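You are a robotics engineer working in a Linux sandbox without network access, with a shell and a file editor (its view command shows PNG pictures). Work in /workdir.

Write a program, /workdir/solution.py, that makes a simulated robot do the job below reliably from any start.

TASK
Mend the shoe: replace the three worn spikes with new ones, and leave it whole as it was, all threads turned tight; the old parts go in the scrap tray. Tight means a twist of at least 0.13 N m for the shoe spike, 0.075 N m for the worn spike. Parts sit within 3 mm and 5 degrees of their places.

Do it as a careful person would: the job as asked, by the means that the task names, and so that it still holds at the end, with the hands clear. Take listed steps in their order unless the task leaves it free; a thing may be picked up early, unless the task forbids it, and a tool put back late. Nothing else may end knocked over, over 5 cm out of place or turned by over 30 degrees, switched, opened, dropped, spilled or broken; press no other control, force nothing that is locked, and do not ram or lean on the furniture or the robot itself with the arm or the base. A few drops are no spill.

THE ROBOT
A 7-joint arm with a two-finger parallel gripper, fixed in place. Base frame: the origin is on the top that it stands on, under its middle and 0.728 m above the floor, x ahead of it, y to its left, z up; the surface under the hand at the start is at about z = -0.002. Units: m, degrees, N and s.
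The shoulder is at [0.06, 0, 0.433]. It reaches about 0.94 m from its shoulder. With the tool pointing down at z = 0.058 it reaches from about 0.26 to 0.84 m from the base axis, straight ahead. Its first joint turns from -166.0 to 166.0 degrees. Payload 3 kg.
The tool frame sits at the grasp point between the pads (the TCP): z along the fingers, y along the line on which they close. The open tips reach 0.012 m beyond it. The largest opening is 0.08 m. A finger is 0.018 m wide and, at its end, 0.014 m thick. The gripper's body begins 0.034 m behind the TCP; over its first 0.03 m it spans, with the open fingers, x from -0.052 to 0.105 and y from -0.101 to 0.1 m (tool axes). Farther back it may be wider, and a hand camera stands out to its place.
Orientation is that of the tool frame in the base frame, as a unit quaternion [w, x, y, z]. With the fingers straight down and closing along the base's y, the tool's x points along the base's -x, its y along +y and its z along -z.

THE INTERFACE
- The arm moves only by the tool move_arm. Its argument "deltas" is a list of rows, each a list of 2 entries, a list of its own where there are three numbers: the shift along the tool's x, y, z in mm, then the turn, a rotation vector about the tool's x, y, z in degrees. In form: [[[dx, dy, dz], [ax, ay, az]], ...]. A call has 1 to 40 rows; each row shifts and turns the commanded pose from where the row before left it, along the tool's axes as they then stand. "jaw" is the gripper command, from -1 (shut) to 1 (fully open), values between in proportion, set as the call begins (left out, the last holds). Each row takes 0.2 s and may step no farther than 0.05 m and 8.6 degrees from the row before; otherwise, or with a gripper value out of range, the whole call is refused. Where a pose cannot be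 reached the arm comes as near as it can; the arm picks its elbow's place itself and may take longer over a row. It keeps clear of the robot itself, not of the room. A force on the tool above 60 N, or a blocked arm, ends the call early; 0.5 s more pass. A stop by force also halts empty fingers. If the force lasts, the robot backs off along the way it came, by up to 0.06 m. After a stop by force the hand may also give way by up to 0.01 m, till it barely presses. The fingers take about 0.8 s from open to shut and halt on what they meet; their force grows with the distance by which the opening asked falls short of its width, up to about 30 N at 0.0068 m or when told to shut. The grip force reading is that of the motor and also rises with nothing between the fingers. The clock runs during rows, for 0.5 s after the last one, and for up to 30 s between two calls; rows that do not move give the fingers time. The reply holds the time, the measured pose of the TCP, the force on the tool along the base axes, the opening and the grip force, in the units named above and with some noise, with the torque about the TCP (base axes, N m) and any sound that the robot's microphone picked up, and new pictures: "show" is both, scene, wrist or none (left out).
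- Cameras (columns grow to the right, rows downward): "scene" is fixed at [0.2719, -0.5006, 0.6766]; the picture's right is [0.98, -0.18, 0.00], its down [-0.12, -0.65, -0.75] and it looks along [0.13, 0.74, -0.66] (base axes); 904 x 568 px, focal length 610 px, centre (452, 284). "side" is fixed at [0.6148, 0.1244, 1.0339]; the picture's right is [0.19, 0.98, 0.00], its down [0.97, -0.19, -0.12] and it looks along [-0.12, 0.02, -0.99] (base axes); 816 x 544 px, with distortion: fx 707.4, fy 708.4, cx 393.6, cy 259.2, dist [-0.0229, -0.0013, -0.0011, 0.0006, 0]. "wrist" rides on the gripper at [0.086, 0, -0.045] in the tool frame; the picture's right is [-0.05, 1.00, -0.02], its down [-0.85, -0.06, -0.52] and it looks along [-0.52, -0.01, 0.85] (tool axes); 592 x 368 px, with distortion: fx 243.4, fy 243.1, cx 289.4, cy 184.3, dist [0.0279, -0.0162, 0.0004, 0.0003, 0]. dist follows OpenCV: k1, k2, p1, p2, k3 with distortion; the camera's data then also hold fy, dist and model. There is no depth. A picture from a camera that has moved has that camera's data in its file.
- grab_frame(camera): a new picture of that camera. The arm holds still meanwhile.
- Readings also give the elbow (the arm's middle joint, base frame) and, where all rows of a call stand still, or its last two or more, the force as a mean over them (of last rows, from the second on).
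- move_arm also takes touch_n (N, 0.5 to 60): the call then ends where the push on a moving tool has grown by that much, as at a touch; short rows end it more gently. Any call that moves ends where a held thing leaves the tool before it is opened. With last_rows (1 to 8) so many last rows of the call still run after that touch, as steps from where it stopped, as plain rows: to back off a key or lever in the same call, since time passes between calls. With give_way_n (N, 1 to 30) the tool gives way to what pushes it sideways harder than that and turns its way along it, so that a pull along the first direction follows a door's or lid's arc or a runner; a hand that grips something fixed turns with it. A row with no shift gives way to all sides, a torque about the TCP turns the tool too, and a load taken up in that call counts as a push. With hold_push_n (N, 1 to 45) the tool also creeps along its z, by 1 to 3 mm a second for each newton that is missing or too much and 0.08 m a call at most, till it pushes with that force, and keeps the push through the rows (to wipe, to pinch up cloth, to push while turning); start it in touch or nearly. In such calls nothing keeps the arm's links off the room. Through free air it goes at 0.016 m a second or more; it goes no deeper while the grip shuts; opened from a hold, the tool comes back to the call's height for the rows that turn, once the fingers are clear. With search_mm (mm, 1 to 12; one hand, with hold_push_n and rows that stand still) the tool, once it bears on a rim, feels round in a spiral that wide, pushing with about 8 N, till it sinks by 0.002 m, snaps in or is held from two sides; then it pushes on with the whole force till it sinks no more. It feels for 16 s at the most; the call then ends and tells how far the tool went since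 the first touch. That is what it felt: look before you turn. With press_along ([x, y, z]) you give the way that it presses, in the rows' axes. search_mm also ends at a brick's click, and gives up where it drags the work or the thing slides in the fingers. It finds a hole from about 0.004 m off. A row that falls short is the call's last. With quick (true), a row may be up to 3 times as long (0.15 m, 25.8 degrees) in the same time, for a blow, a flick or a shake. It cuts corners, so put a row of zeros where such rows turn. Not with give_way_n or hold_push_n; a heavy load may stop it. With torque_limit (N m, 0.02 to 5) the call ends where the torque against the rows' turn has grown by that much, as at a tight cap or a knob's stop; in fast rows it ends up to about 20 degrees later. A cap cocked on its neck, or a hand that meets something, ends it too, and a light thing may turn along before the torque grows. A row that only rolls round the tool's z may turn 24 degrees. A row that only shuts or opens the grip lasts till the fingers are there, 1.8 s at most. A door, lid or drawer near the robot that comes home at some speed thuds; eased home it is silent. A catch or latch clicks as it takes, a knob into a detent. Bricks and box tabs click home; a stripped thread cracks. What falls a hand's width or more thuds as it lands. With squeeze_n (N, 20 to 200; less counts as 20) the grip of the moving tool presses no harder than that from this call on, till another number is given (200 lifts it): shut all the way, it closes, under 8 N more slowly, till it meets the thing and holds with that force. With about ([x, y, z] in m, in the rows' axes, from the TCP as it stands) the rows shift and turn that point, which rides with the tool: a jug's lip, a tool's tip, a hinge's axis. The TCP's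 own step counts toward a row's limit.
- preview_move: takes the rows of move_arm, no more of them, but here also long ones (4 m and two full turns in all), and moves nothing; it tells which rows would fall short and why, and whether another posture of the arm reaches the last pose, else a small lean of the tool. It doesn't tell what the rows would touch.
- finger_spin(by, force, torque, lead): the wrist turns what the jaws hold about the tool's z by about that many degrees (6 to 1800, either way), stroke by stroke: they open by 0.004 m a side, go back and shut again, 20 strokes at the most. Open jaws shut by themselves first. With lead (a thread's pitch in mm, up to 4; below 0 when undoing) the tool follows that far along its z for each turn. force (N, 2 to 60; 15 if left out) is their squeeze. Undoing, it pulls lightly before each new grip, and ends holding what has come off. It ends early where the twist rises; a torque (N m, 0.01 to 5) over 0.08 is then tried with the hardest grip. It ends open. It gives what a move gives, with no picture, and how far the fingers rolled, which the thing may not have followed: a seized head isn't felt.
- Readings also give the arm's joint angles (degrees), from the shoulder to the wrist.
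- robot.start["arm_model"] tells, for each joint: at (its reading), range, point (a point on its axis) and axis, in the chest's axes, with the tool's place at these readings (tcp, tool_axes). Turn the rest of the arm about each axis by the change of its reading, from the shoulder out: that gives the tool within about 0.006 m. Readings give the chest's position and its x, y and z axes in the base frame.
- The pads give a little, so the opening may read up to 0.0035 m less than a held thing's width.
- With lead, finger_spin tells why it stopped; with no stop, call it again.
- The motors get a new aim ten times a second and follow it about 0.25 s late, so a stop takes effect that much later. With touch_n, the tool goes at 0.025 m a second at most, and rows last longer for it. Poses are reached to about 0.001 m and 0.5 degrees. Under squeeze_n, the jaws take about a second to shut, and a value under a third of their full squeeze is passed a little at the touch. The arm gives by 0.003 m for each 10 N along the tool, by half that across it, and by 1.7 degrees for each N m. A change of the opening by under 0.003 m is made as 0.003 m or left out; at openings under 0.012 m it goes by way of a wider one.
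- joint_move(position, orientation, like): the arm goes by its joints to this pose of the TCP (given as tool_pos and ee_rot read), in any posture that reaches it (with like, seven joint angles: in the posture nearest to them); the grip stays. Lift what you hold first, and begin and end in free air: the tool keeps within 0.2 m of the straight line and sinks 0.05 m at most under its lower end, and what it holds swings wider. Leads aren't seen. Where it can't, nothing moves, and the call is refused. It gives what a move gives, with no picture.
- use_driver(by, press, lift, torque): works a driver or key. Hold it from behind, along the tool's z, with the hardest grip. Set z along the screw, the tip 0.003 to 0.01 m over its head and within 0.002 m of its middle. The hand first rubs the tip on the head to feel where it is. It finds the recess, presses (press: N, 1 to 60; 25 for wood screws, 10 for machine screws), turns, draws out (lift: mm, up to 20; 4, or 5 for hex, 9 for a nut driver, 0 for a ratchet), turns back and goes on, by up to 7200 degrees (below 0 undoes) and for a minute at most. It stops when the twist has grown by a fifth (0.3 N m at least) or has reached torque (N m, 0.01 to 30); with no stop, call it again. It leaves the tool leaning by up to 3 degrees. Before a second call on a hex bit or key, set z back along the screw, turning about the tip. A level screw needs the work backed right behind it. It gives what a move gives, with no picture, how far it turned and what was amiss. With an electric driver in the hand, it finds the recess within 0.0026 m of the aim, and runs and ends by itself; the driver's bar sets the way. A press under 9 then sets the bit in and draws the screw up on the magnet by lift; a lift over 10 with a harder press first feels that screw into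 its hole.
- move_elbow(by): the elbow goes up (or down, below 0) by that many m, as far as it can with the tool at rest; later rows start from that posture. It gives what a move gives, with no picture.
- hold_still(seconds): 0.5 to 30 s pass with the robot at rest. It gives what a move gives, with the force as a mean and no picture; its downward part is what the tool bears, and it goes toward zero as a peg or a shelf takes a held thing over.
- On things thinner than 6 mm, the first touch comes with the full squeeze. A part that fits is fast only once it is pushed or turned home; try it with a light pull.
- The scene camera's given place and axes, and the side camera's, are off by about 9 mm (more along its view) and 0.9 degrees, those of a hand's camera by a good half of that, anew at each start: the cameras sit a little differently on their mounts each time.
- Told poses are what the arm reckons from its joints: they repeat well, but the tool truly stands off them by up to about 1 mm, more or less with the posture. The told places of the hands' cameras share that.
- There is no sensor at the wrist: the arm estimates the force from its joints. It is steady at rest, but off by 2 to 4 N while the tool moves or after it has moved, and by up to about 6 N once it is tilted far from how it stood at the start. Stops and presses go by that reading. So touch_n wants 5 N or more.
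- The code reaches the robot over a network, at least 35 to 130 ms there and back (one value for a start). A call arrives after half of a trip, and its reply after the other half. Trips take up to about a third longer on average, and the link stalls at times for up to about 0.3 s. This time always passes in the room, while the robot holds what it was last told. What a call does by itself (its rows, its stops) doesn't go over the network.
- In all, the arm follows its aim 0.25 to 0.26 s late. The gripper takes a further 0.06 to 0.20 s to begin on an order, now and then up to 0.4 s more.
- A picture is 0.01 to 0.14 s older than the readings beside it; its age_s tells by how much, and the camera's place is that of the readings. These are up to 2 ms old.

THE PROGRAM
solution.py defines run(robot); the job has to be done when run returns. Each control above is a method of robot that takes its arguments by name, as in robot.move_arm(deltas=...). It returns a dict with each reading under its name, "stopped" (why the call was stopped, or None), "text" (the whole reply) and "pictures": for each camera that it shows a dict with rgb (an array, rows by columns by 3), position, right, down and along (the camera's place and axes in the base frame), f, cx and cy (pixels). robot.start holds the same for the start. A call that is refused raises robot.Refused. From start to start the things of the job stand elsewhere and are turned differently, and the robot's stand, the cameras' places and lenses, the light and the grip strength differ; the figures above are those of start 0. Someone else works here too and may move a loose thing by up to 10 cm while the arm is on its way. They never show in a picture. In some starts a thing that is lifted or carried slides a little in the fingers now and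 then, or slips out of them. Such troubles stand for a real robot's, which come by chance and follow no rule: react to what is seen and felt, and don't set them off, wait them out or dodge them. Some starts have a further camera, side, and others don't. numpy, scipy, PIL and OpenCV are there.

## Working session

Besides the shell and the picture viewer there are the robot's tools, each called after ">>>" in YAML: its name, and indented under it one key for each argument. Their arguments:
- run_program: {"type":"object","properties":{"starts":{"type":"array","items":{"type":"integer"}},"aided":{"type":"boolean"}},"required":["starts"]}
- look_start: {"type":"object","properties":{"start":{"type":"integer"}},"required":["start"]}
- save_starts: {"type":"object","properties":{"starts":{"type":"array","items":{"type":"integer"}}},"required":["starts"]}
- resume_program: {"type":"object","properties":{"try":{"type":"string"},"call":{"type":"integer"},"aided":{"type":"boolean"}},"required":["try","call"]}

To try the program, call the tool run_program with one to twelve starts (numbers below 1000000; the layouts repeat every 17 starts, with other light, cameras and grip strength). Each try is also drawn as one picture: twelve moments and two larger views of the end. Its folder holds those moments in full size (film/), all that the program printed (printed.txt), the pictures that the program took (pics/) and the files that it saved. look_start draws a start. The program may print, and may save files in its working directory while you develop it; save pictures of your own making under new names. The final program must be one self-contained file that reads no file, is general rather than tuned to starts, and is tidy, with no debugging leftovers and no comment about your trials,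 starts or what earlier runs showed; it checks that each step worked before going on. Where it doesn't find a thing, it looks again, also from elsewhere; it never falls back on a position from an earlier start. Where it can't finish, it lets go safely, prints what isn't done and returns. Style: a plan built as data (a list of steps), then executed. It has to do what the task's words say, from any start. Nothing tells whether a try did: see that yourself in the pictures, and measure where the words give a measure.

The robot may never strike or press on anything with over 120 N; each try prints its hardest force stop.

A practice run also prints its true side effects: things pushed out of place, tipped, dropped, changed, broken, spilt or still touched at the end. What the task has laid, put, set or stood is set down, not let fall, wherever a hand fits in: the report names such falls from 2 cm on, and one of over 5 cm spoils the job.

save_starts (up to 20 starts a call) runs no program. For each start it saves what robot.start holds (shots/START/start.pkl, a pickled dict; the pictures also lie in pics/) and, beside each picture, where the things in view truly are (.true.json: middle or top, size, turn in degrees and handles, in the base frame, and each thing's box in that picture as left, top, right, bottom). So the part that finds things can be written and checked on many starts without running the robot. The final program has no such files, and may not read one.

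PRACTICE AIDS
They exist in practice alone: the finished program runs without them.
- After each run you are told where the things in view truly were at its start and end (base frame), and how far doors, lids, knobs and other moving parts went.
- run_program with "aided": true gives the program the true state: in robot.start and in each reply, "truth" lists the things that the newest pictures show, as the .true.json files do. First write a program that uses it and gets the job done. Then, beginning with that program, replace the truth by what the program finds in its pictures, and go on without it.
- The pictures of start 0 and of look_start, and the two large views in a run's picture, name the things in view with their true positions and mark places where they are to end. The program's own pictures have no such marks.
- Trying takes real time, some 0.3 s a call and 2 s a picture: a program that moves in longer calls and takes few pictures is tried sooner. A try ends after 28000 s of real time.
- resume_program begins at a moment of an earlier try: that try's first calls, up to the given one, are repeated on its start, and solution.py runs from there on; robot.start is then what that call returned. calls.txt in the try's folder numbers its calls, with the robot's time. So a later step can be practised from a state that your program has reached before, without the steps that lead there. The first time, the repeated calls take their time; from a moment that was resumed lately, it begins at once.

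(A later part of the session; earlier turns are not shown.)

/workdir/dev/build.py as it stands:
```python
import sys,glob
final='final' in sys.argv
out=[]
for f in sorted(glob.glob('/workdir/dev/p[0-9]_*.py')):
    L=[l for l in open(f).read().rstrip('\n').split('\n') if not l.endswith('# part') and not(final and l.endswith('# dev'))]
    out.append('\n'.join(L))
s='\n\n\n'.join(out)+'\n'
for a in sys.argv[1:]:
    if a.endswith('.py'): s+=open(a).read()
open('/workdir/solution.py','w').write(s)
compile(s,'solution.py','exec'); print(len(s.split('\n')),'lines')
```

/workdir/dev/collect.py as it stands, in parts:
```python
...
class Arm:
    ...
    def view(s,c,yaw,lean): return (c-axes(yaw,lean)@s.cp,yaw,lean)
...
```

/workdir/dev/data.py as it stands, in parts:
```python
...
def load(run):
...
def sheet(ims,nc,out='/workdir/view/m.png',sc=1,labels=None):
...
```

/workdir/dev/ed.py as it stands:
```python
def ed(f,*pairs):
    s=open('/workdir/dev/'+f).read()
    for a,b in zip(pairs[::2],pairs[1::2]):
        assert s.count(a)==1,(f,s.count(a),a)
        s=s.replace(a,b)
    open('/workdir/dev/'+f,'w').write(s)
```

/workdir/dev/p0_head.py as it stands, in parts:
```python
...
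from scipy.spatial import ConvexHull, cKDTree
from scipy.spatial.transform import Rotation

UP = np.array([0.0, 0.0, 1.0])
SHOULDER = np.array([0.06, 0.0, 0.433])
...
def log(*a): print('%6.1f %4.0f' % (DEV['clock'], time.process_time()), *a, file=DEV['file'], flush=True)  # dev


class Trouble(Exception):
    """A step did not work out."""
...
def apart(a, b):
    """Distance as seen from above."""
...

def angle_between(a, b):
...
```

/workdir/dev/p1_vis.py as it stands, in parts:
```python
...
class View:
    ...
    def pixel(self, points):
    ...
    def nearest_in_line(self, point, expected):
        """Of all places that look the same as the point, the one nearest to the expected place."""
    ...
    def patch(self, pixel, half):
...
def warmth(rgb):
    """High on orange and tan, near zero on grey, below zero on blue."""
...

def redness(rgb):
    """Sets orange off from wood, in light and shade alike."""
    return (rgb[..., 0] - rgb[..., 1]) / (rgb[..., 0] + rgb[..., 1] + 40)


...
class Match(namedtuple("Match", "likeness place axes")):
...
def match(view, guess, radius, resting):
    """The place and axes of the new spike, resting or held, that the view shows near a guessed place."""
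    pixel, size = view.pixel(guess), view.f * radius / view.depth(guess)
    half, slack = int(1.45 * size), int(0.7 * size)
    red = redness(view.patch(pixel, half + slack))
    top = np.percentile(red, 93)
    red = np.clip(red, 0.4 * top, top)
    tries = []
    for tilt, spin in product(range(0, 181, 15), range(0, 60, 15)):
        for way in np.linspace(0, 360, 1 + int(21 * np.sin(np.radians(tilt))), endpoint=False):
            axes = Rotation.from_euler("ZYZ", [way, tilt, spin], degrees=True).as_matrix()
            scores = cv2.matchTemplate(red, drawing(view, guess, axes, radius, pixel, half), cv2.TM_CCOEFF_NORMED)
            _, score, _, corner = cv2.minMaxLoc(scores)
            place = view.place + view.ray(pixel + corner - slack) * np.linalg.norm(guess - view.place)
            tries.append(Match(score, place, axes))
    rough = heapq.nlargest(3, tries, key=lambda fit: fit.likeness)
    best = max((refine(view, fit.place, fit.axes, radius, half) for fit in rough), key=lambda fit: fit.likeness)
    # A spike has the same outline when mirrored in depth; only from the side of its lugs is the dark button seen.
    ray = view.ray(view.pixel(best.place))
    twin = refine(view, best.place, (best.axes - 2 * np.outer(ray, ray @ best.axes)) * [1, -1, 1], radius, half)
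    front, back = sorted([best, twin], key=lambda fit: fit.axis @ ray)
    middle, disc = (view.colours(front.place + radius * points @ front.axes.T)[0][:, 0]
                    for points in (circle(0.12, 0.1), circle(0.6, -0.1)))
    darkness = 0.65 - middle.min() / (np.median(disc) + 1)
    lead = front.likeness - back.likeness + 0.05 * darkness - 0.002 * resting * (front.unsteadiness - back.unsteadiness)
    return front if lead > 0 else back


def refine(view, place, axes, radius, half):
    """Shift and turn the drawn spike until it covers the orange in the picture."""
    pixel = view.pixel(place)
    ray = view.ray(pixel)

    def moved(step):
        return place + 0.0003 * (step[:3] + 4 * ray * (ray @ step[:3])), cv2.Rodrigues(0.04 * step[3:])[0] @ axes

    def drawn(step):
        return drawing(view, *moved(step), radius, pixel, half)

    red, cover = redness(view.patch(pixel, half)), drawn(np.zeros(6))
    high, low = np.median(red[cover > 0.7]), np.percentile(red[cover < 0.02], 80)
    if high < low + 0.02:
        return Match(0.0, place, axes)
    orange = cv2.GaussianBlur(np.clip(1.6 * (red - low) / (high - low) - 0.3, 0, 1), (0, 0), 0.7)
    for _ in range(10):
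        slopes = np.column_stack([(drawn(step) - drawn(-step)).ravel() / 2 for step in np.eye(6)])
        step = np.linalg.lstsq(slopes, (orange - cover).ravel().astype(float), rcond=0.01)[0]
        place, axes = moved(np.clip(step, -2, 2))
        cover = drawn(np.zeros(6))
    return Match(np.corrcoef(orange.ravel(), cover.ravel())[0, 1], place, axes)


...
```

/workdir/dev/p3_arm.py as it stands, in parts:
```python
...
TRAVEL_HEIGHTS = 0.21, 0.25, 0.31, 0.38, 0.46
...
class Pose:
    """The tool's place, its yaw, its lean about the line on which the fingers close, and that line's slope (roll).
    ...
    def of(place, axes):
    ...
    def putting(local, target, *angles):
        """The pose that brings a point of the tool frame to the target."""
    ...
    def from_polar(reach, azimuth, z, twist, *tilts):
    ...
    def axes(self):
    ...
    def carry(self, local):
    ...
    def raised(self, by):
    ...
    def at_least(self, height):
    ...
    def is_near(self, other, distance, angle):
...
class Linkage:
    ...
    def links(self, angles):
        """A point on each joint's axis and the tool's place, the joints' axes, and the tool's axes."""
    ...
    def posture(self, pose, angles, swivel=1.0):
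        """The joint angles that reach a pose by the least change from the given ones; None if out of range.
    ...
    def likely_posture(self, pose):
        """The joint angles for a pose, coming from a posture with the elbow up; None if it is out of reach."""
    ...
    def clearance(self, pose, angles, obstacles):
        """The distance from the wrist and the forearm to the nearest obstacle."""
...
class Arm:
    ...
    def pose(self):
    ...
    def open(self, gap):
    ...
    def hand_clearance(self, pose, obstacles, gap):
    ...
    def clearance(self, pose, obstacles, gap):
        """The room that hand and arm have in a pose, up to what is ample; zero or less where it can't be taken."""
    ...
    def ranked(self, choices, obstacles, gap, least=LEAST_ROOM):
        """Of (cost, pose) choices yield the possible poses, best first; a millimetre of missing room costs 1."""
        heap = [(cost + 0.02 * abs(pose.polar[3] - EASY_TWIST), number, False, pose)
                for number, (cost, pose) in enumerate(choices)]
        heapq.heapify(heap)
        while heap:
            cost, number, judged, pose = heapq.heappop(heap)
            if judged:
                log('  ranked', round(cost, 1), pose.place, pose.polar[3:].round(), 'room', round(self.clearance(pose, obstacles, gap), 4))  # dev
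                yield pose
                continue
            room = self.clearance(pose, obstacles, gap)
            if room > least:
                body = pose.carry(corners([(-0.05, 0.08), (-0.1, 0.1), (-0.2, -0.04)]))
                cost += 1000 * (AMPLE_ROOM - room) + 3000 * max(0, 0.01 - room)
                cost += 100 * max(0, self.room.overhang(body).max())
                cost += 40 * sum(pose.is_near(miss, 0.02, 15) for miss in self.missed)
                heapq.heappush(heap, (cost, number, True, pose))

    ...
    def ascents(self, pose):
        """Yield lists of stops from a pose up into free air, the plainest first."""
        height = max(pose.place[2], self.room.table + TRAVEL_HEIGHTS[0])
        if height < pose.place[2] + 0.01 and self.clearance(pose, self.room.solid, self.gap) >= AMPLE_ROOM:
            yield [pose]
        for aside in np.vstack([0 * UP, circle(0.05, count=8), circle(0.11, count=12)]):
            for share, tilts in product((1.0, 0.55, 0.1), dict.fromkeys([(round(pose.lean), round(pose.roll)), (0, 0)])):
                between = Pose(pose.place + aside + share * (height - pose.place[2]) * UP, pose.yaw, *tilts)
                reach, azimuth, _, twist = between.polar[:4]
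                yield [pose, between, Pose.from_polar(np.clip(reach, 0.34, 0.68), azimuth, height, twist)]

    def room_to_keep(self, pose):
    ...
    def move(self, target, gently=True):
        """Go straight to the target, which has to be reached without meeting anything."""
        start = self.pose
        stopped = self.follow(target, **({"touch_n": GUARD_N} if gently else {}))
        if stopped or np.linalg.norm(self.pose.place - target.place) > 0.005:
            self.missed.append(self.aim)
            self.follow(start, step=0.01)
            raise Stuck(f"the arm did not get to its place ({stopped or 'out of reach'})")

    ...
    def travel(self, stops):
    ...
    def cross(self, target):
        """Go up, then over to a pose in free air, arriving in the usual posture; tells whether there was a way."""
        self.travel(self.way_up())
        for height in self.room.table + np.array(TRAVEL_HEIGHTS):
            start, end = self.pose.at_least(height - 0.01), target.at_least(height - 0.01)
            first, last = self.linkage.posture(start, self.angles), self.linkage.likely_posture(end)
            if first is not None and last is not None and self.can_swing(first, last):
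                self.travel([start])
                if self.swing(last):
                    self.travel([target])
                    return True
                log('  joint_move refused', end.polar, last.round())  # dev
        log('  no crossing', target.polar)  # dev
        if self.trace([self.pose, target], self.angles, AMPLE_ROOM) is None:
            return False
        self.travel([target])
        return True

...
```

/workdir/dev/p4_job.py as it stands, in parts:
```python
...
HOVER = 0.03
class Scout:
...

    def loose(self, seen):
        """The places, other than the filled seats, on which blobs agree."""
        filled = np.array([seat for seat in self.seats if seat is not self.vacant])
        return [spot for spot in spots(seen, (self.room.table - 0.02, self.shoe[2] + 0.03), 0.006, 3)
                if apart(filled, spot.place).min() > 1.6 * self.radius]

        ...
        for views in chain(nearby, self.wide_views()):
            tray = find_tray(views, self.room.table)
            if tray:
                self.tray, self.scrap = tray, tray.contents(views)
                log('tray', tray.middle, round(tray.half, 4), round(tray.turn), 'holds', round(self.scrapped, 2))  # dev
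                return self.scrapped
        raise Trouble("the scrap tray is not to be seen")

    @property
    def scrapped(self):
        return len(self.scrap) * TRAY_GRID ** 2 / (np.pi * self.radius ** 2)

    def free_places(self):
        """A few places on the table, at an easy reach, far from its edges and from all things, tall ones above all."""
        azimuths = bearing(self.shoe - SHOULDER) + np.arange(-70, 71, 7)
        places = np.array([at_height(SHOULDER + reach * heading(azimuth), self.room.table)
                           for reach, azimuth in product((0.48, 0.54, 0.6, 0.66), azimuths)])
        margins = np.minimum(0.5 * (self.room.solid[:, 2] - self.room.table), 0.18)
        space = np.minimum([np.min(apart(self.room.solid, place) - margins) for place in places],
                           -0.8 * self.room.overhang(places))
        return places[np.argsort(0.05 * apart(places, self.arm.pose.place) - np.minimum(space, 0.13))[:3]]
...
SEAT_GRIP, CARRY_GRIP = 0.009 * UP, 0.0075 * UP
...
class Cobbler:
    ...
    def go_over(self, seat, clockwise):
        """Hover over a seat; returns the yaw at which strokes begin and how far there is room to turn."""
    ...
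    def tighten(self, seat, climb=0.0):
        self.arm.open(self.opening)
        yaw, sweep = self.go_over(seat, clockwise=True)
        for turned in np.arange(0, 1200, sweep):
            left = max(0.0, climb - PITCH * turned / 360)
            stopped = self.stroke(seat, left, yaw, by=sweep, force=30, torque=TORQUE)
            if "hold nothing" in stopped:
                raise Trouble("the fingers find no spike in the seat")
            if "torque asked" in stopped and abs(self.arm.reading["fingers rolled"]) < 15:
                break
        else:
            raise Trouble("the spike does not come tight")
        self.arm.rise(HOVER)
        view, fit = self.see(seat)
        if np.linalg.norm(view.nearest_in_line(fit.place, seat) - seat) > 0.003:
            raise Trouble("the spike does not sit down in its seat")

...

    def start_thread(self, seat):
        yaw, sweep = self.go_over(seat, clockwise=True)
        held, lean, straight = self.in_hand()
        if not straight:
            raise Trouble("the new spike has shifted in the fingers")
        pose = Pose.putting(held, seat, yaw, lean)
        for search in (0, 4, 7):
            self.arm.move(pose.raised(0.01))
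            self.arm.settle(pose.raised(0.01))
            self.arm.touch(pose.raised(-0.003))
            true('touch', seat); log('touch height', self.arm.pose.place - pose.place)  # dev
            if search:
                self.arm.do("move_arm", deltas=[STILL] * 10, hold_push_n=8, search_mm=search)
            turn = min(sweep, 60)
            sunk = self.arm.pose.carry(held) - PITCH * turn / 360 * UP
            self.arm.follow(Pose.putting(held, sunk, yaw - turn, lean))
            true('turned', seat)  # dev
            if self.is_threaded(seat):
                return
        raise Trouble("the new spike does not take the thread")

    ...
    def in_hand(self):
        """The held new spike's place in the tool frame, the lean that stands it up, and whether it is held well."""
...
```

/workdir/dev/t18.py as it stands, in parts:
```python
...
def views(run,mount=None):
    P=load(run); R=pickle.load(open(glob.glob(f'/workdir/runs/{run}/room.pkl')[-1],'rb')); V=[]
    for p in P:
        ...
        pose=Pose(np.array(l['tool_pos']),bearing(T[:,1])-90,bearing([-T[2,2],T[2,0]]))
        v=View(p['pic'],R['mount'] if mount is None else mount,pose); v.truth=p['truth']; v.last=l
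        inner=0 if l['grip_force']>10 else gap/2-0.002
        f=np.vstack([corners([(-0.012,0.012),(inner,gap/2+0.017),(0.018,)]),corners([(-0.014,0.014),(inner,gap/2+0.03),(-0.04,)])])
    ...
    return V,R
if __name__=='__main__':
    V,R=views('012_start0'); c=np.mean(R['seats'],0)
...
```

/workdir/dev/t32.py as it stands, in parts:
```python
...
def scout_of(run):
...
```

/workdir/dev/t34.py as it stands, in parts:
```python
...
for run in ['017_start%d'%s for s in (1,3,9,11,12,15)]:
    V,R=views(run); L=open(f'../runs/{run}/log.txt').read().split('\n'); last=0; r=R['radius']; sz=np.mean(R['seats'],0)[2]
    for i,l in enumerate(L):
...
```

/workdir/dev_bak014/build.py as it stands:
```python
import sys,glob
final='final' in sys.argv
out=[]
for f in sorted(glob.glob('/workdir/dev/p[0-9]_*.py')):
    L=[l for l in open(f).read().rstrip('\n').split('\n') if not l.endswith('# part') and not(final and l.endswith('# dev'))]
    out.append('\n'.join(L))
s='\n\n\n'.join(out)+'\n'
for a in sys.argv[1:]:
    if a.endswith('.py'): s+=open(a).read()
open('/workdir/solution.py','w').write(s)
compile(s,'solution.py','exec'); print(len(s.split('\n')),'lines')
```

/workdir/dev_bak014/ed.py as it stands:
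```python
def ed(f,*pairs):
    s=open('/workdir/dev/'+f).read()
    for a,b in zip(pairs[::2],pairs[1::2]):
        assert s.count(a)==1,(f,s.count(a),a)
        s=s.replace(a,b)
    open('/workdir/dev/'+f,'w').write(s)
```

```bash
cd /workdir/dev; cat > t37.py <<'E'
from t18 import *
import re,sys,os
def cases(run):
    """(view, expected place, radius, carrying, truth centre, tilt, logged likeness, clock)"""
    f=f'/tmp/see_{run}.pkl'
    if os.path.exists(f): return pickle.load(open(f,'rb'))
    V,R=views(run); L=open(f'../runs/{run}/log.txt').read().split('\n'); out=[]
    for i,l in enumerate(L):
        if ' see ' in l and 'picture' in L[i-1] and 'TRUE' in L[i+1]:
            v=V[int(L[i-1].split()[-1])]
            m=re.search(r'spike \[(.*?)\] est-true \[(.*?)\] tilt (\S+) yaw \S+ (\S+)',L[i+1]); c=np.array([float(x) for x in m[1].split(',')])+0.12*float(m[4])*UP
            e=np.array([float(x) for x in m[2].split()])/1000; off=np.array([float(x) for x in re.search(r'off \[(.*?)\]',l)[1].split()])/1000
            exp=c+v.pose.axes@(e-off); v.truth=None; v.rgb=v.rgb.astype(np.uint8)
            out.append(dict(v=v,exp=exp,r=R['radius'],held=v.last['grip_force']>10,c=c,tilt=float(m[3]),like=float(l.split()[3]),t=l[:6].strip(),run=run))
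    pickle.dump(out,open(f,'wb')); return out
def prep(k):
    k['v'].rgb=k['v'].rgb.astype(np.float32); return k
ALL=[d.split('/')[-2] for d in sorted(glob.glob('../runs/0[12]*/room.pkl')) if d.split('/')[-2][:3] in ('013','014','017','018','024')]
if __name__=='__main__':
    K=[k for run in ALL for k in cases(run) if k['like']<0.93 and np.linalg.norm(k['exp']-k['c'])<0.01]
    seen={}; ims=[]
    for k in K:
        key=(k['run'],tuple((k['c']*50).round()))
        if key in seen: continue
        seen[key]=1; v=prep(k)['v']; p=v.patch(v.pixel(k['exp']),70); r=redness(p)
        a=cv2.resize(p,(200,200)).astype(np.uint8); b=cv2.resize(np.clip(r*600,0,255),(200,200)).astype(np.uint8)
        cv2.putText(a,'%s %s %.2f'%(k['run'][9:],k['t'],k['like']),(3,14),0,0.5,(255,255,255)); ims.append(np.hstack([a,np.dstack([b]*3)]))
    print(len(K),len(ims)); sheet(ims[:20],4)
E
python t37.py
```

```text
78 43
```

View /workdir/view/m.png

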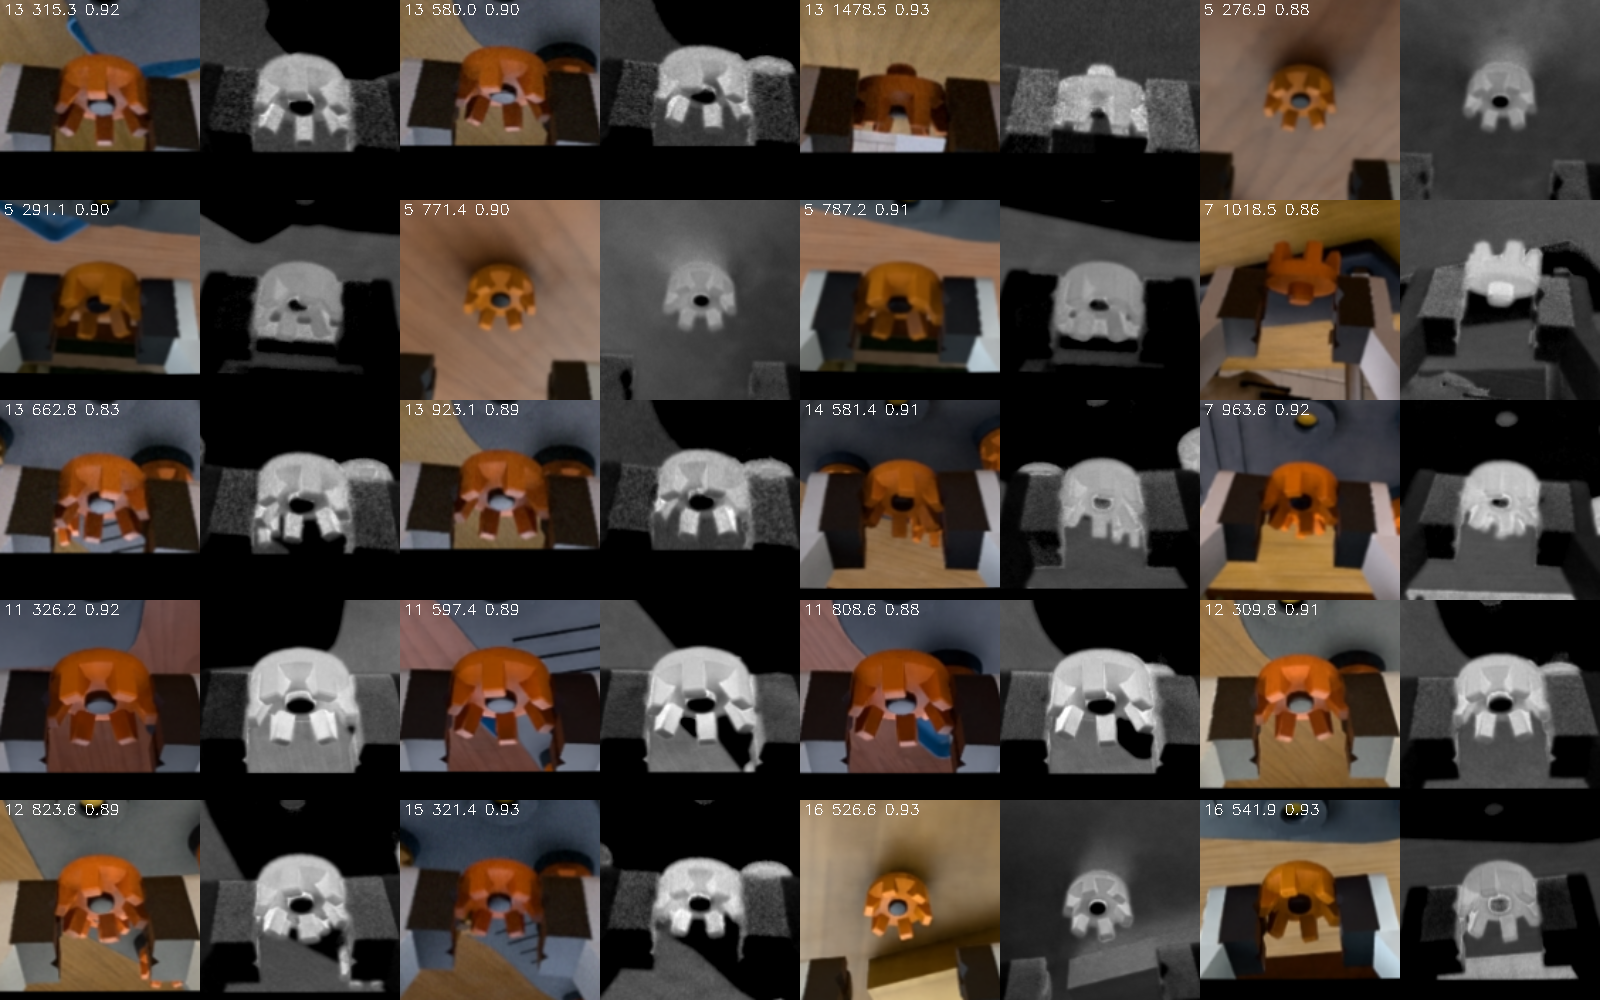

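```bash
cd /workdir/dev; sed -i 's/sheet(ims\[:20\],4)/sheet(ims[-20:],4)/' t37.py; python t37.py
```

```text
78 43
```

View /workdir/view/m.png

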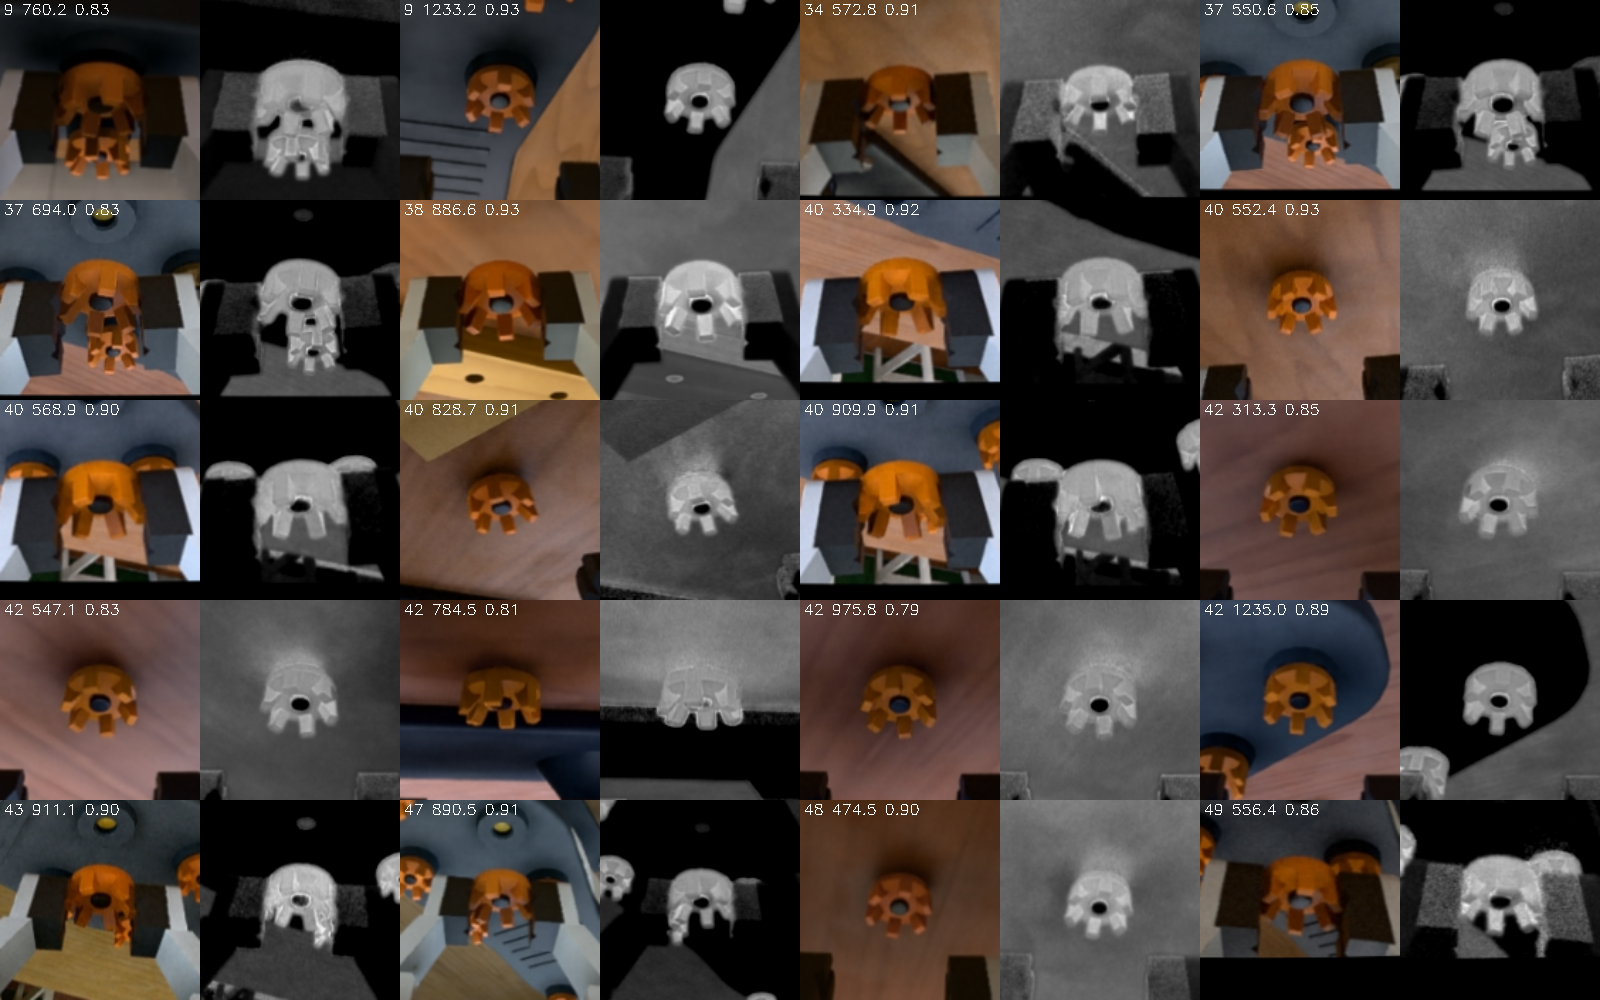

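```bash
cd /workdir/dev; cp p1_vis.py /tmp/p1_old.py; cat > t38.py <<'E'
from t37 import *
import importlib.util
spec=importlib.util.spec_from_file_location('m',sys.argv[1]); M=importlib.util.module_from_spec(spec); sys.modules['m']=M; spec.loader.exec_module(M)
cv2.setNumThreads(1)
rows=[]; seen={}
for run in ALL:
    for k in cases(run):
        if np.linalg.norm(k['exp']-k['c'])>0.01: kind='gone'
        elif k['held']: kind='seat' if k['c'][2]>0.1 else 'held'
        else: kind='home' if k['c'][2]>0.1 else 'table'
        key=(run,kind,round(k['tilt']/20),k['like']<0.9); seen[key]=seen.get(key,0)+1
        if seen[key]>(3 if kind=='table' and k['like']<0.9 else 1) or (kind=='home' and k['like']>0.96): continue
        v=prep(k)['v']; f=M.match(v,k['exp'],k['r'],not k['held'])
        rows.append((kind,run[9:],k['t'],f.likeness,abs(angle_between(f.axis,UP)-k['tilt']),1000*np.linalg.norm(v.nearest_in_line(f.place,k['c'])-k['c']) if k['tilt']<10 else np.nan))
for kind in ('table','held','seat','home','gone'):
    A=np.array([r[3:] for r in rows if r[0]==kind])
    print(kind,len(A),'like',np.nanpercentile(A[:,0],[0,5,50,100]).round(2),'tilt',np.percentile(A[:,1],[50,90,100]).round(),'mm',np.nanpercentile(A[:,2],[50,90,100]).round(1))
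print([(r[0],r[1],r[2],round(float(r[3]),2),round(r[4])) for r in rows if r[0]!='gone' and (r[4]>11 or r[3]<0.86)])
E
cat > /tmp/e.py <<'E'
from ed import ed
ed('p1_vis.py','''def redness(rgb):
    """Sets orange off from wood, in light and shade alike."""
    return (rgb[..., 0] - rgb[..., 1]) / (rgb[..., 0] + rgb[..., 1] + 40)
''','''def vividness(rgb):
    """Sets orange off from wood, in light and shade alike."""
    return (rgb[..., 0] - rgb[..., 1]) / (rgb[..., 0] + rgb[..., 1] + 40) + 0.5 * warmth(rgb)


def belonging(rgb, cover):
    """How well each pixel's colour fits in with the covered pixels rather than the others, from 0 to 1."""
    traits = np.column_stack([np.log(rgb.reshape(-1, 3) / 100 + 0.15), np.ones(cover.size)])
    weights, damping = np.zeros(4), 2e-5 * cover.size
    for _ in range(8):
        share = expit(traits @ weights)
        bend = traits.T * (share * (1 - share)) @ traits + damping * np.eye(4)
        weights += np.linalg.solve(bend, traits.T @ (cover.ravel() - share) - damping * weights)
    return expit(traits @ weights).reshape(cover.shape)
''','''    red = redness(view.patch(pixel, half + slack))
    top = np.percentile(red, 93)
    red = np.clip(red, 0.4 * top, top)
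''','''    vivid = vividness(view.patch(pixel, half + slack))
    top = np.percentile(vivid, 93)
    vivid = np.clip(vivid, 0.4 * top, top)
''','cv2.matchTemplate(red,','cv2.matchTemplate(vivid,',
'''    red, cover = redness(view.patch(pixel, half)), drawn(np.zeros(6))
    high, low = np.median(red[cover > 0.7]), np.percentile(red[cover < 0.02], 80)
    if high < low + 0.02:
        return Match(0.0, place, axes)
    orange = cv2.GaussianBlur(np.clip(1.6 * (red - low) / (high - low) - 0.3, 0, 1), (0, 0), 0.7)
''','''    cover = drawn(np.zeros(6))
    orange = cv2.GaussianBlur(belonging(view.patch(pixel, half), cover), (0, 0), 0.7)
''')
ed('p0_head.py','from scipy.spatial.transform import Rotation\n','from scipy.spatial.transform import Rotation\nfrom scipy.special import expit\n')
E
PYTHONPATH=. python /tmp/e.py; export OMP_NUM_THREADS=1 OPENBLAS_NUM_THREADS=1; time (python t38.py /tmp/p1_old.py > /tmp/a.txt 2>&1 & python t38.py p1_vis.py > /tmp/b.txt 2>&1; wait); cat /tmp/a.txt /tmp/b.txt
```

```text
table 53 like [0.8  0.86 0.98 1.  ] tilt [ 4.  7. 68.] mm [0.7 1.1 4. ]
held 53 like [0.88 0.95 0.98 0.99] tilt [  2.   5. 123.] mm [0.5 0.9 1.2]
seat 42 like [0.83 0.85 0.95 0.99] tilt [ 2.  5. 53.] mm [0.7 1.4 2.1]
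home 1 like [0.89 0.89 0.89 0.89] tilt [2. 2. 2.] mm [0.3 0.3 0.3]
gone 10 like [0. 0. 0. 0.] tilt [ 84. 159. 173.] mm [51.  77.1 97.2]
[('held', '7', '1018.5', 0.88, 123), ('seat', '13', '662.8', 0.83, 7), ('held', '11', '569.2', 0.99, 23), ('seat', '9', '760.2', 0.84, 53), ('seat', '37', '550.6', 0.85, 36), ('table', '42', '313.3', 0.85, 7), ('table', '42', '547.1', 0.83, 9), ('table', '42', '784.5', 0.8, 68), ('seat', '49', '556.4', 0.86, 3)]
table 53 like [0.97 0.97 0.99 1.  ] tilt [ 3.  4. 11.] mm [0.6 0.9 1.4]
held 53 like [0.88 0.96 0.98 1.  ] tilt [  2.   5. 133.] mm [0.5 0.9 1.1]
seat 42 like [0.82 0.89 0.97 0.99] tilt [ 1.  4. 53.] mm [0.7 1.3 1.8]
home 1 like [0.99 0.99 0.99 0.99] tilt [1. 1. 1.] mm [0.2 0.2 0.2]
gone 10 like [0.12 0.13 0.52 0.7 ] tilt [ 58. 156. 170.] mm [ 54.6  78.7 102.2]
[('held', '7', '1018.5', 0.88, 133), ('table', '15', '577.7', 0.99, 11), ('held', '3', '537.6', 0.97, 40), ('seat', '3', '353.4', 0.91, 14), ('seat', '9', '760.2', 0.82, 53), ('seat', '37', '550.6', 0.84, 33)]
real	2m8.359s
user	4m13.137s
sys	0m0.526s
```

```bash
cd /workdir/dev; python sm.py 024_start48 '^(?!.*(picture|refused|crossing|go_over|ranked))' 709 714.5 | cut -c1-170 | head -5; cat > t39.py <<'E'
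from t32 import *
from p4_job import *
for run,ang,tgt in (('024_start48',None,Pose.from_polar(0.6,39,0.206,10)),('018_start6',[33.0, 22.3, 45.6, 136.8, 148.1, -30.9, -156.0],Pose.from_polar(0.594,63,0.203,110))):
    s,V,R=scout_of(run); arm=s.arm; L=arm.linkage
    a=np.array(ang if ang else V[-1].last['joint angles']); arm.reading=dict(arm.reading,finger_gap=0.021)
    P,_,A=L.links(a); here=Pose.of(P[7],A); print(run,a,here.polar)
    for h in TRAVEL_HEIGHTS:
        b=L.likely_posture(tgt.at_least(h)); out=[]
        for q in np.linspace(a,b,13):
            P,_,A=L.links(q); p=Pose.of(P[7],A); out.append(int(1000*min(arm.hand_clearance(p,s.room.solid,0.021),L.clearance(p,q,s.room.solid))))
        print(h,L.posture(here.at_least(h-0.01),a) is not None,out)
E
python t39.py
```

```text
== 024_start48
709 . {4 touch_n: 12} [0.147 0.32 0.132] [166. 0. 0.] 0.020 [1.8 -0.7 2.8] 0.04 [100 30 -36 140 -131 -22 -38]
713 . {3 touch_n: 12} [0.149 0.327 0.207] [165. 0. 0.] 0.020 [0.1 0.3 1.5] 0.07 [117 23 -51 137 -145 -32 -23]
713 TROUBLE start new spike 2 in its thread the hand finds no way there
713 STEP start new spike 2 in its threadTraceback (most recent call last):
  File "/workdir/dev/t39.py", line 4, in <module>
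    s,V,R=scout_of(run); arm=s.arm; L=arm.linkage
          ~~~~~~~~^^^^^
  File "/workdir/dev/t32.py", line 6, in scout_of
    V,R,rel=get(run); arm,d=setup(run,run[9:]); c=np.mean(R['seats'],0); room=arm.room
                            ~~~~~^^^^^^^^^^^^^
  File "/workdir/dev/t22.py", line 4, in setup
    st=pickle.load(open(f'../shots/{s}/start.pkl','rb'))
                   ~~~~^^^^^^^^^^^^^^^^^^^^^^^^^^^^^^^^
FileNotFoundError: [Errno 2] No such file or directory: '../shots/48/start.pkl'
```

```bash
cd /workdir/dev; sed -i "s#shots/{s}/start.pkl#shots/{int(s)%17}/start.pkl#" t22.py; sed -i 's/    V,R,rel=get(run); arm,d=setup/    V,R=views(run); arm,d=setup/' t32.py; python t39.py; ls ../shots | tr '\n' ' '
```

```text
024_start48 [ 116.9   23.5  -51.1  137.4 -144.7  -32.3  -23. ] [  0.3391  74.7881   0.2066 165.5735   0.0435   0.0975]
0.21 False [25, 25, 25, 25, 25, 25, 25, 25, 25, 25, 25, 25, 25]
0.25 False [25, 25, 25, 25, 25, 25, 25, 25, 25, 25, 25, 25, 25]
0.31 False [25, 25, 25, 25, 25, 25, 25, 25, 25, 25, 25, 25, 25]
0.38 False [25, 25, 25, 25, 25, 25, 25, 25, 25, 25, 25, 25, 25]
0.46 False [25, 25, 25, 25, 25, 25, 25, 25, 25, 25, 25, 25, 25]
018_start6 [  33.    22.3   45.6  136.8  148.1  -30.9 -156. ] [ 0.3403 70.4265  0.2036  9.9839 -0.2438 -0.0389]
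0.21 True [25, 25, 25, 25, 25, 25, 25, 25, 25, 25, 25, 25, 25]
0.25 False [25, 25, 25, 25, 25, 25, 25, 25, 25, 25, 25, 25, 25]
0.31 False [25, 25, 25, 25, 25, 25, 25, 25, 25, 25, 25, 25, 25]
0.38 False [25, 25, 25, 25, 25, 25, 25, 25, 25, 25, 25, 25, 25]
0.46 False [25, 25, 25, 25, 25, 25, 25, 25, 25, 25, 25, 25, 25]
0 1 10 11 12 13 14 15 16 1706 2 23 3 31 4 5 6 7 8 9 
```

```bash
cd /workdir/dev; cat > /tmp/e.py <<'E'
from ed import ed
ed('p3_arm.py','''        for height in self.room.table + np.array(TRAVEL_HEIGHTS):
            start, end = self.pose.at_least(height - 0.01), target.at_least(height - 0.01)
            first, last = self.linkage.posture(start, self.angles), self.linkage.likely_posture(end)
''','''        for climb, height in product((True, False), self.room.table + np.array(TRAVEL_HEIGHTS) - 0.01):
            start = self.pose.at_least(height) if climb else self.pose
            first = self.angles if start.is_near(self.pose, 0.003, 1) else self.linkage.posture(start, self.angles)
            last = self.linkage.likely_posture(target.at_least(height))
''',"                log('  joint_move refused', end.polar, last.round())  # dev\n","",
'''                yield [pose, between, Pose.from_polar(np.clip(reach, 0.34, 0.68), azimuth, height, twist)]
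''','''                top = Pose.from_polar(np.clip(reach, 0.34, 0.68), azimuth, height, twist)
                if not any(stop.is_near(miss, 0.01, 5) for stop, miss in product((between, top), self.missed)):
                    yield [pose, between, top]
''','self.missed.append(self.aim)','self.missed += [self.aim, target]',
'cost += 40 * sum(pose.is_near(miss, 0.02, 15) for miss in self.missed)','cost += 25 * sum(pose.is_near(miss, 0.02, 15) for miss in self.missed)')
ed('p4_job.py','''        yaw, sweep = self.go_over(seat, clockwise=True)
        held, lean, straight = self.in_hand()
        if not straight:
            raise Trouble("the new spike has shifted in the fingers")
        pose = Pose.putting(held, seat, yaw, lean)
''','''        yaw, sweep = self.go_over(seat, clockwise=True)
        outlooks = [Pose.putting(SEAT_GRIP, seat + above * UP, yaw - turn)
                    for above, turn in product((HOVER, 2 * HOVER, 3 * HOVER), np.arange(0, sweep + 1, 10))]
        self.arm.travel([max(outlooks, key=self.free_backdrop)])
        held, lean, straight = self.in_hand()
        if not straight:
            raise Trouble("the new spike has shifted in the fingers")
        pose = Pose.putting(held, seat, yaw, lean)
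        self.arm.travel([pose.raised(HOVER)])
''','''    def start_thread(self, seat):''','''    def free_backdrop(self, pose):
        """The angle, up to what is ample, by which the camera sees the held spike apart from the seated ones."""
        rays = np.vstack([pose.carry(self.held), self.scout.filled]) - pose.carry(self.arm.camera)
        rays /= np.linalg.norm(rays, axis=1, keepdims=True)
        return min(22, *angle_between(rays[1:], rays[0]))

    def start_thread(self, seat):''',
'''        filled = np.array([seat for seat in self.seats if seat is not self.vacant])
''','',
'apart(filled, spot.place)','apart(self.filled, spot.place)',
'''    def loose(self, seen):''','''    @property
    def filled(self):
        return np.array([seat for seat in self.seats if seat is not self.vacant])

    def loose(self, seen):''')
E
PYTHONPATH=. python /tmp/e.py; python build.py
```

```text
1606 lines
```

>>> save_starts:
  starts: [2000,2001,2002,2003,2004,2005,2006,2007,2008,2009,2010,2011,2012,2013,2014,2015,2016,2017,2018,2019]

```text
shots/2000: start.pkl, pics/000_scene.true.json, pics/000_wrist.true.json, pics/000_side.true.json
shots/2001: start.pkl, pics/000_scene.true.json, pics/000_wrist.true.json, pics/000_side.true.json
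shots/2002: start.pkl, pics/000_scene.true.json, pics/000_wrist.true.json, pics/000_side.true.json
shots/2003: start.pkl, pics/000_scene.true.json, pics/000_wrist.true.json, pics/000_side.true.json
shots/2004: start.pkl, pics/000_scene.true.json, pics/000_wrist.true.json, pics/000_side.true.json
shots/2005: start.pkl, pics/000_scene.true.json, pics/000_wrist.true.json, pics/000_side.true.json
shots/2006: start.pkl, pics/000_scene.true.json, pics/000_wrist.true.json, pics/000_side.true.json
shots/2007: start.pkl, pics/000_scene.true.json, pics/000_wrist.true.json, pics/000_side.true.json
shots/2008: start.pkl, pics/000_scene.true.json, pics/000_wrist.true.json, pics/000_side.true.json
shots/2009: start.pkl, pics/000_scene.true.json, pics/000_wrist.true.json, pics/000_side.true.json
shots/2010: start.pkl, pics/000_scene.true.json, pics/000_wrist.true.json, pics/000_side.true.json
shots/2011: start.pkl, pics/000_scene.true.json, pics/000_wrist.true.json, pics/000_side.true.json
shots/2012: start.pkl, pics/000_scene.true.json, pics/000_wrist.true.json, pics/000_side.true.json
shots/2013: start.pkl, pics/000_scene.true.json, pics/000_wrist.true.json, pics/000_side.true.json
shots/2014: start.pkl, pics/000_scene.true.json, pics/000_wrist.true.json, pics/000_side.true.json
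shots/2015: start.pkl, pics/000_scene.true.json, pics/000_wrist.true.json, pics/000_side.true.json
shots/2016: start.pkl, 
shots/2017: start.pkl, pics/000_scene.true.json, pics/000_wrist.true.json, pics/000_side.true.json
shots/2018: start.pkl, pics/000_scene.true.json, pics/000_wrist.true.json, pics/000_side.true.json
shots/2019: start.pkl, pics/000_scene.true.json, pics/000_wrist.true.json, pics/000_side.true.json
```

>>> save_starts:
  starts: [2020,2021,2022,2023,2024,2025,2026,2027,2028,2029,2030,2031,2032,2033,2034,2035,2036,2037,2038,2039]

```text
shots/2020: start.pkl, pics/000_scene.true.json, pics/000_wrist.true.json, pics/000_side.true.json
shots/2021: start.pkl, pics/000_scene.true.json, pics/000_wrist.true.json, pics/000_side.true.json
shots/2022: start.pkl, pics/000_scene.true.json, pics/000_wrist.true.json, pics/000_side.true.json
shots/2023: start.pkl, pics/000_scene.true.json, pics/000_wrist.true.json, pics/000_side.true.json
shots/2024: start.pkl, pics/000_scene.true.json, pics/000_wrist.true.json, pics/000_side.true.json
shots/2025: start.pkl, 
shots/2026: start.pkl, pics/000_scene.true.json, pics/000_wrist.true.json, pics/000_side.true.json
shots/2027: start.pkl, pics/000_scene.true.json, pics/000_wrist.true.json, pics/000_side.true.json
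shots/2028: start.pkl, pics/000_scene.true.json, pics/000_wrist.true.json, pics/000_side.true.json
shots/2029: start.pkl, pics/000_scene.true.json, pics/000_wrist.true.json, pics/000_side.true.json
shots/2030: start.pkl, pics/000_scene.true.json, pics/000_wrist.true.json, pics/000_side.true.json
shots/2031: start.pkl, pics/000_scene.true.json, pics/000_wrist.true.json, pics/000_side.true.json
shots/2032: start.pkl, pics/000_scene.true.json, pics/000_wrist.true.json, pics/000_side.true.json
shots/2033: start.pkl, 
shots/2034: start.pkl, pics/000_scene.true.json, pics/000_wrist.true.json, pics/000_side.true.json
shots/2035: start.pkl, pics/000_scene.true.json, pics/000_wrist.true.json, pics/000_side.true.json
shots/2036: start.pkl, pics/000_scene.true.json, pics/000_wrist.true.json, pics/000_side.true.json
shots/2037: start.pkl, pics/000_scene.true.json, pics/000_wrist.true.json, pics/000_side.true.json
shots/2038: start.pkl, pics/000_scene.true.json, pics/000_wrist.true.json, pics/000_side.true.json
shots/2039: start.pkl, pics/000_scene.true.json, pics/000_wrist.true.json, pics/000_side.true.json
```

>>> save_starts:
  starts: [2040,2041,2042,2043,2044,2045,2046,2047,2048,2049,2050,2051,2052,2053,2054,2055,2056,2057,2058,2059]

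```text
shots/2040: start.pkl, pics/000_scene.true.json, pics/000_wrist.true.json, pics/000_side.true.json
shots/2041: start.pkl, pics/000_scene.true.json, pics/000_wrist.true.json, pics/000_side.true.json
shots/2042: start.pkl, pics/000_scene.true.json, pics/000_wrist.true.json, pics/000_side.true.json
shots/2043: start.pkl, pics/000_scene.true.json, pics/000_wrist.true.json, pics/000_side.true.json
shots/2044: start.pkl, pics/000_scene.true.json, pics/000_wrist.true.json, pics/000_side.true.json
shots/2045: start.pkl, pics/000_scene.true.json, pics/000_wrist.true.json, pics/000_side.true.json
shots/2046: start.pkl, pics/000_scene.true.json, pics/000_wrist.true.json, pics/000_side.true.json
shots/2047: start.pkl, pics/000_scene.true.json, pics/000_wrist.true.json, pics/000_side.true.json
shots/2048: start.pkl, pics/000_scene.true.json, pics/000_wrist.true.json, pics/000_side.true.json
shots/2049: start.pkl, pics/000_scene.true.json, pics/000_wrist.true.json, pics/000_side.true.json
shots/2050: start.pkl, pics/000_scene.true.json, pics/000_wrist.true.json, pics/000_side.true.json
shots/2051: start.pkl, pics/000_scene.true.json, pics/000_wrist.true.json, pics/000_side.true.json
shots/2052: start.pkl, pics/000_scene.true.json, pics/000_wrist.true.json, pics/000_side.true.json
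shots/2053: start.pkl, pics/000_scene.true.json, pics/000_wrist.true.json, pics/000_side.true.json
shots/2054: start.pkl, pics/000_scene.true.json, pics/000_wrist.true.json, pics/000_side.true.json
shots/2055: start.pkl, pics/000_scene.true.json, pics/000_wrist.true.json, pics/000_side.true.json
shots/2056: start.pkl, pics/000_scene.true.json, pics/000_wrist.true.json, pics/000_side.true.json
shots/2057: start.pkl, pics/000_scene.true.json, pics/000_wrist.true.json, pics/000_side.true.json
shots/2058: start.pkl, pics/000_scene.true.json, pics/000_wrist.true.json, pics/000_side.true.json
shots/2059: start.pkl, pics/000_scene.true.json, pics/000_wrist.true.json, pics/000_side.true.json
```

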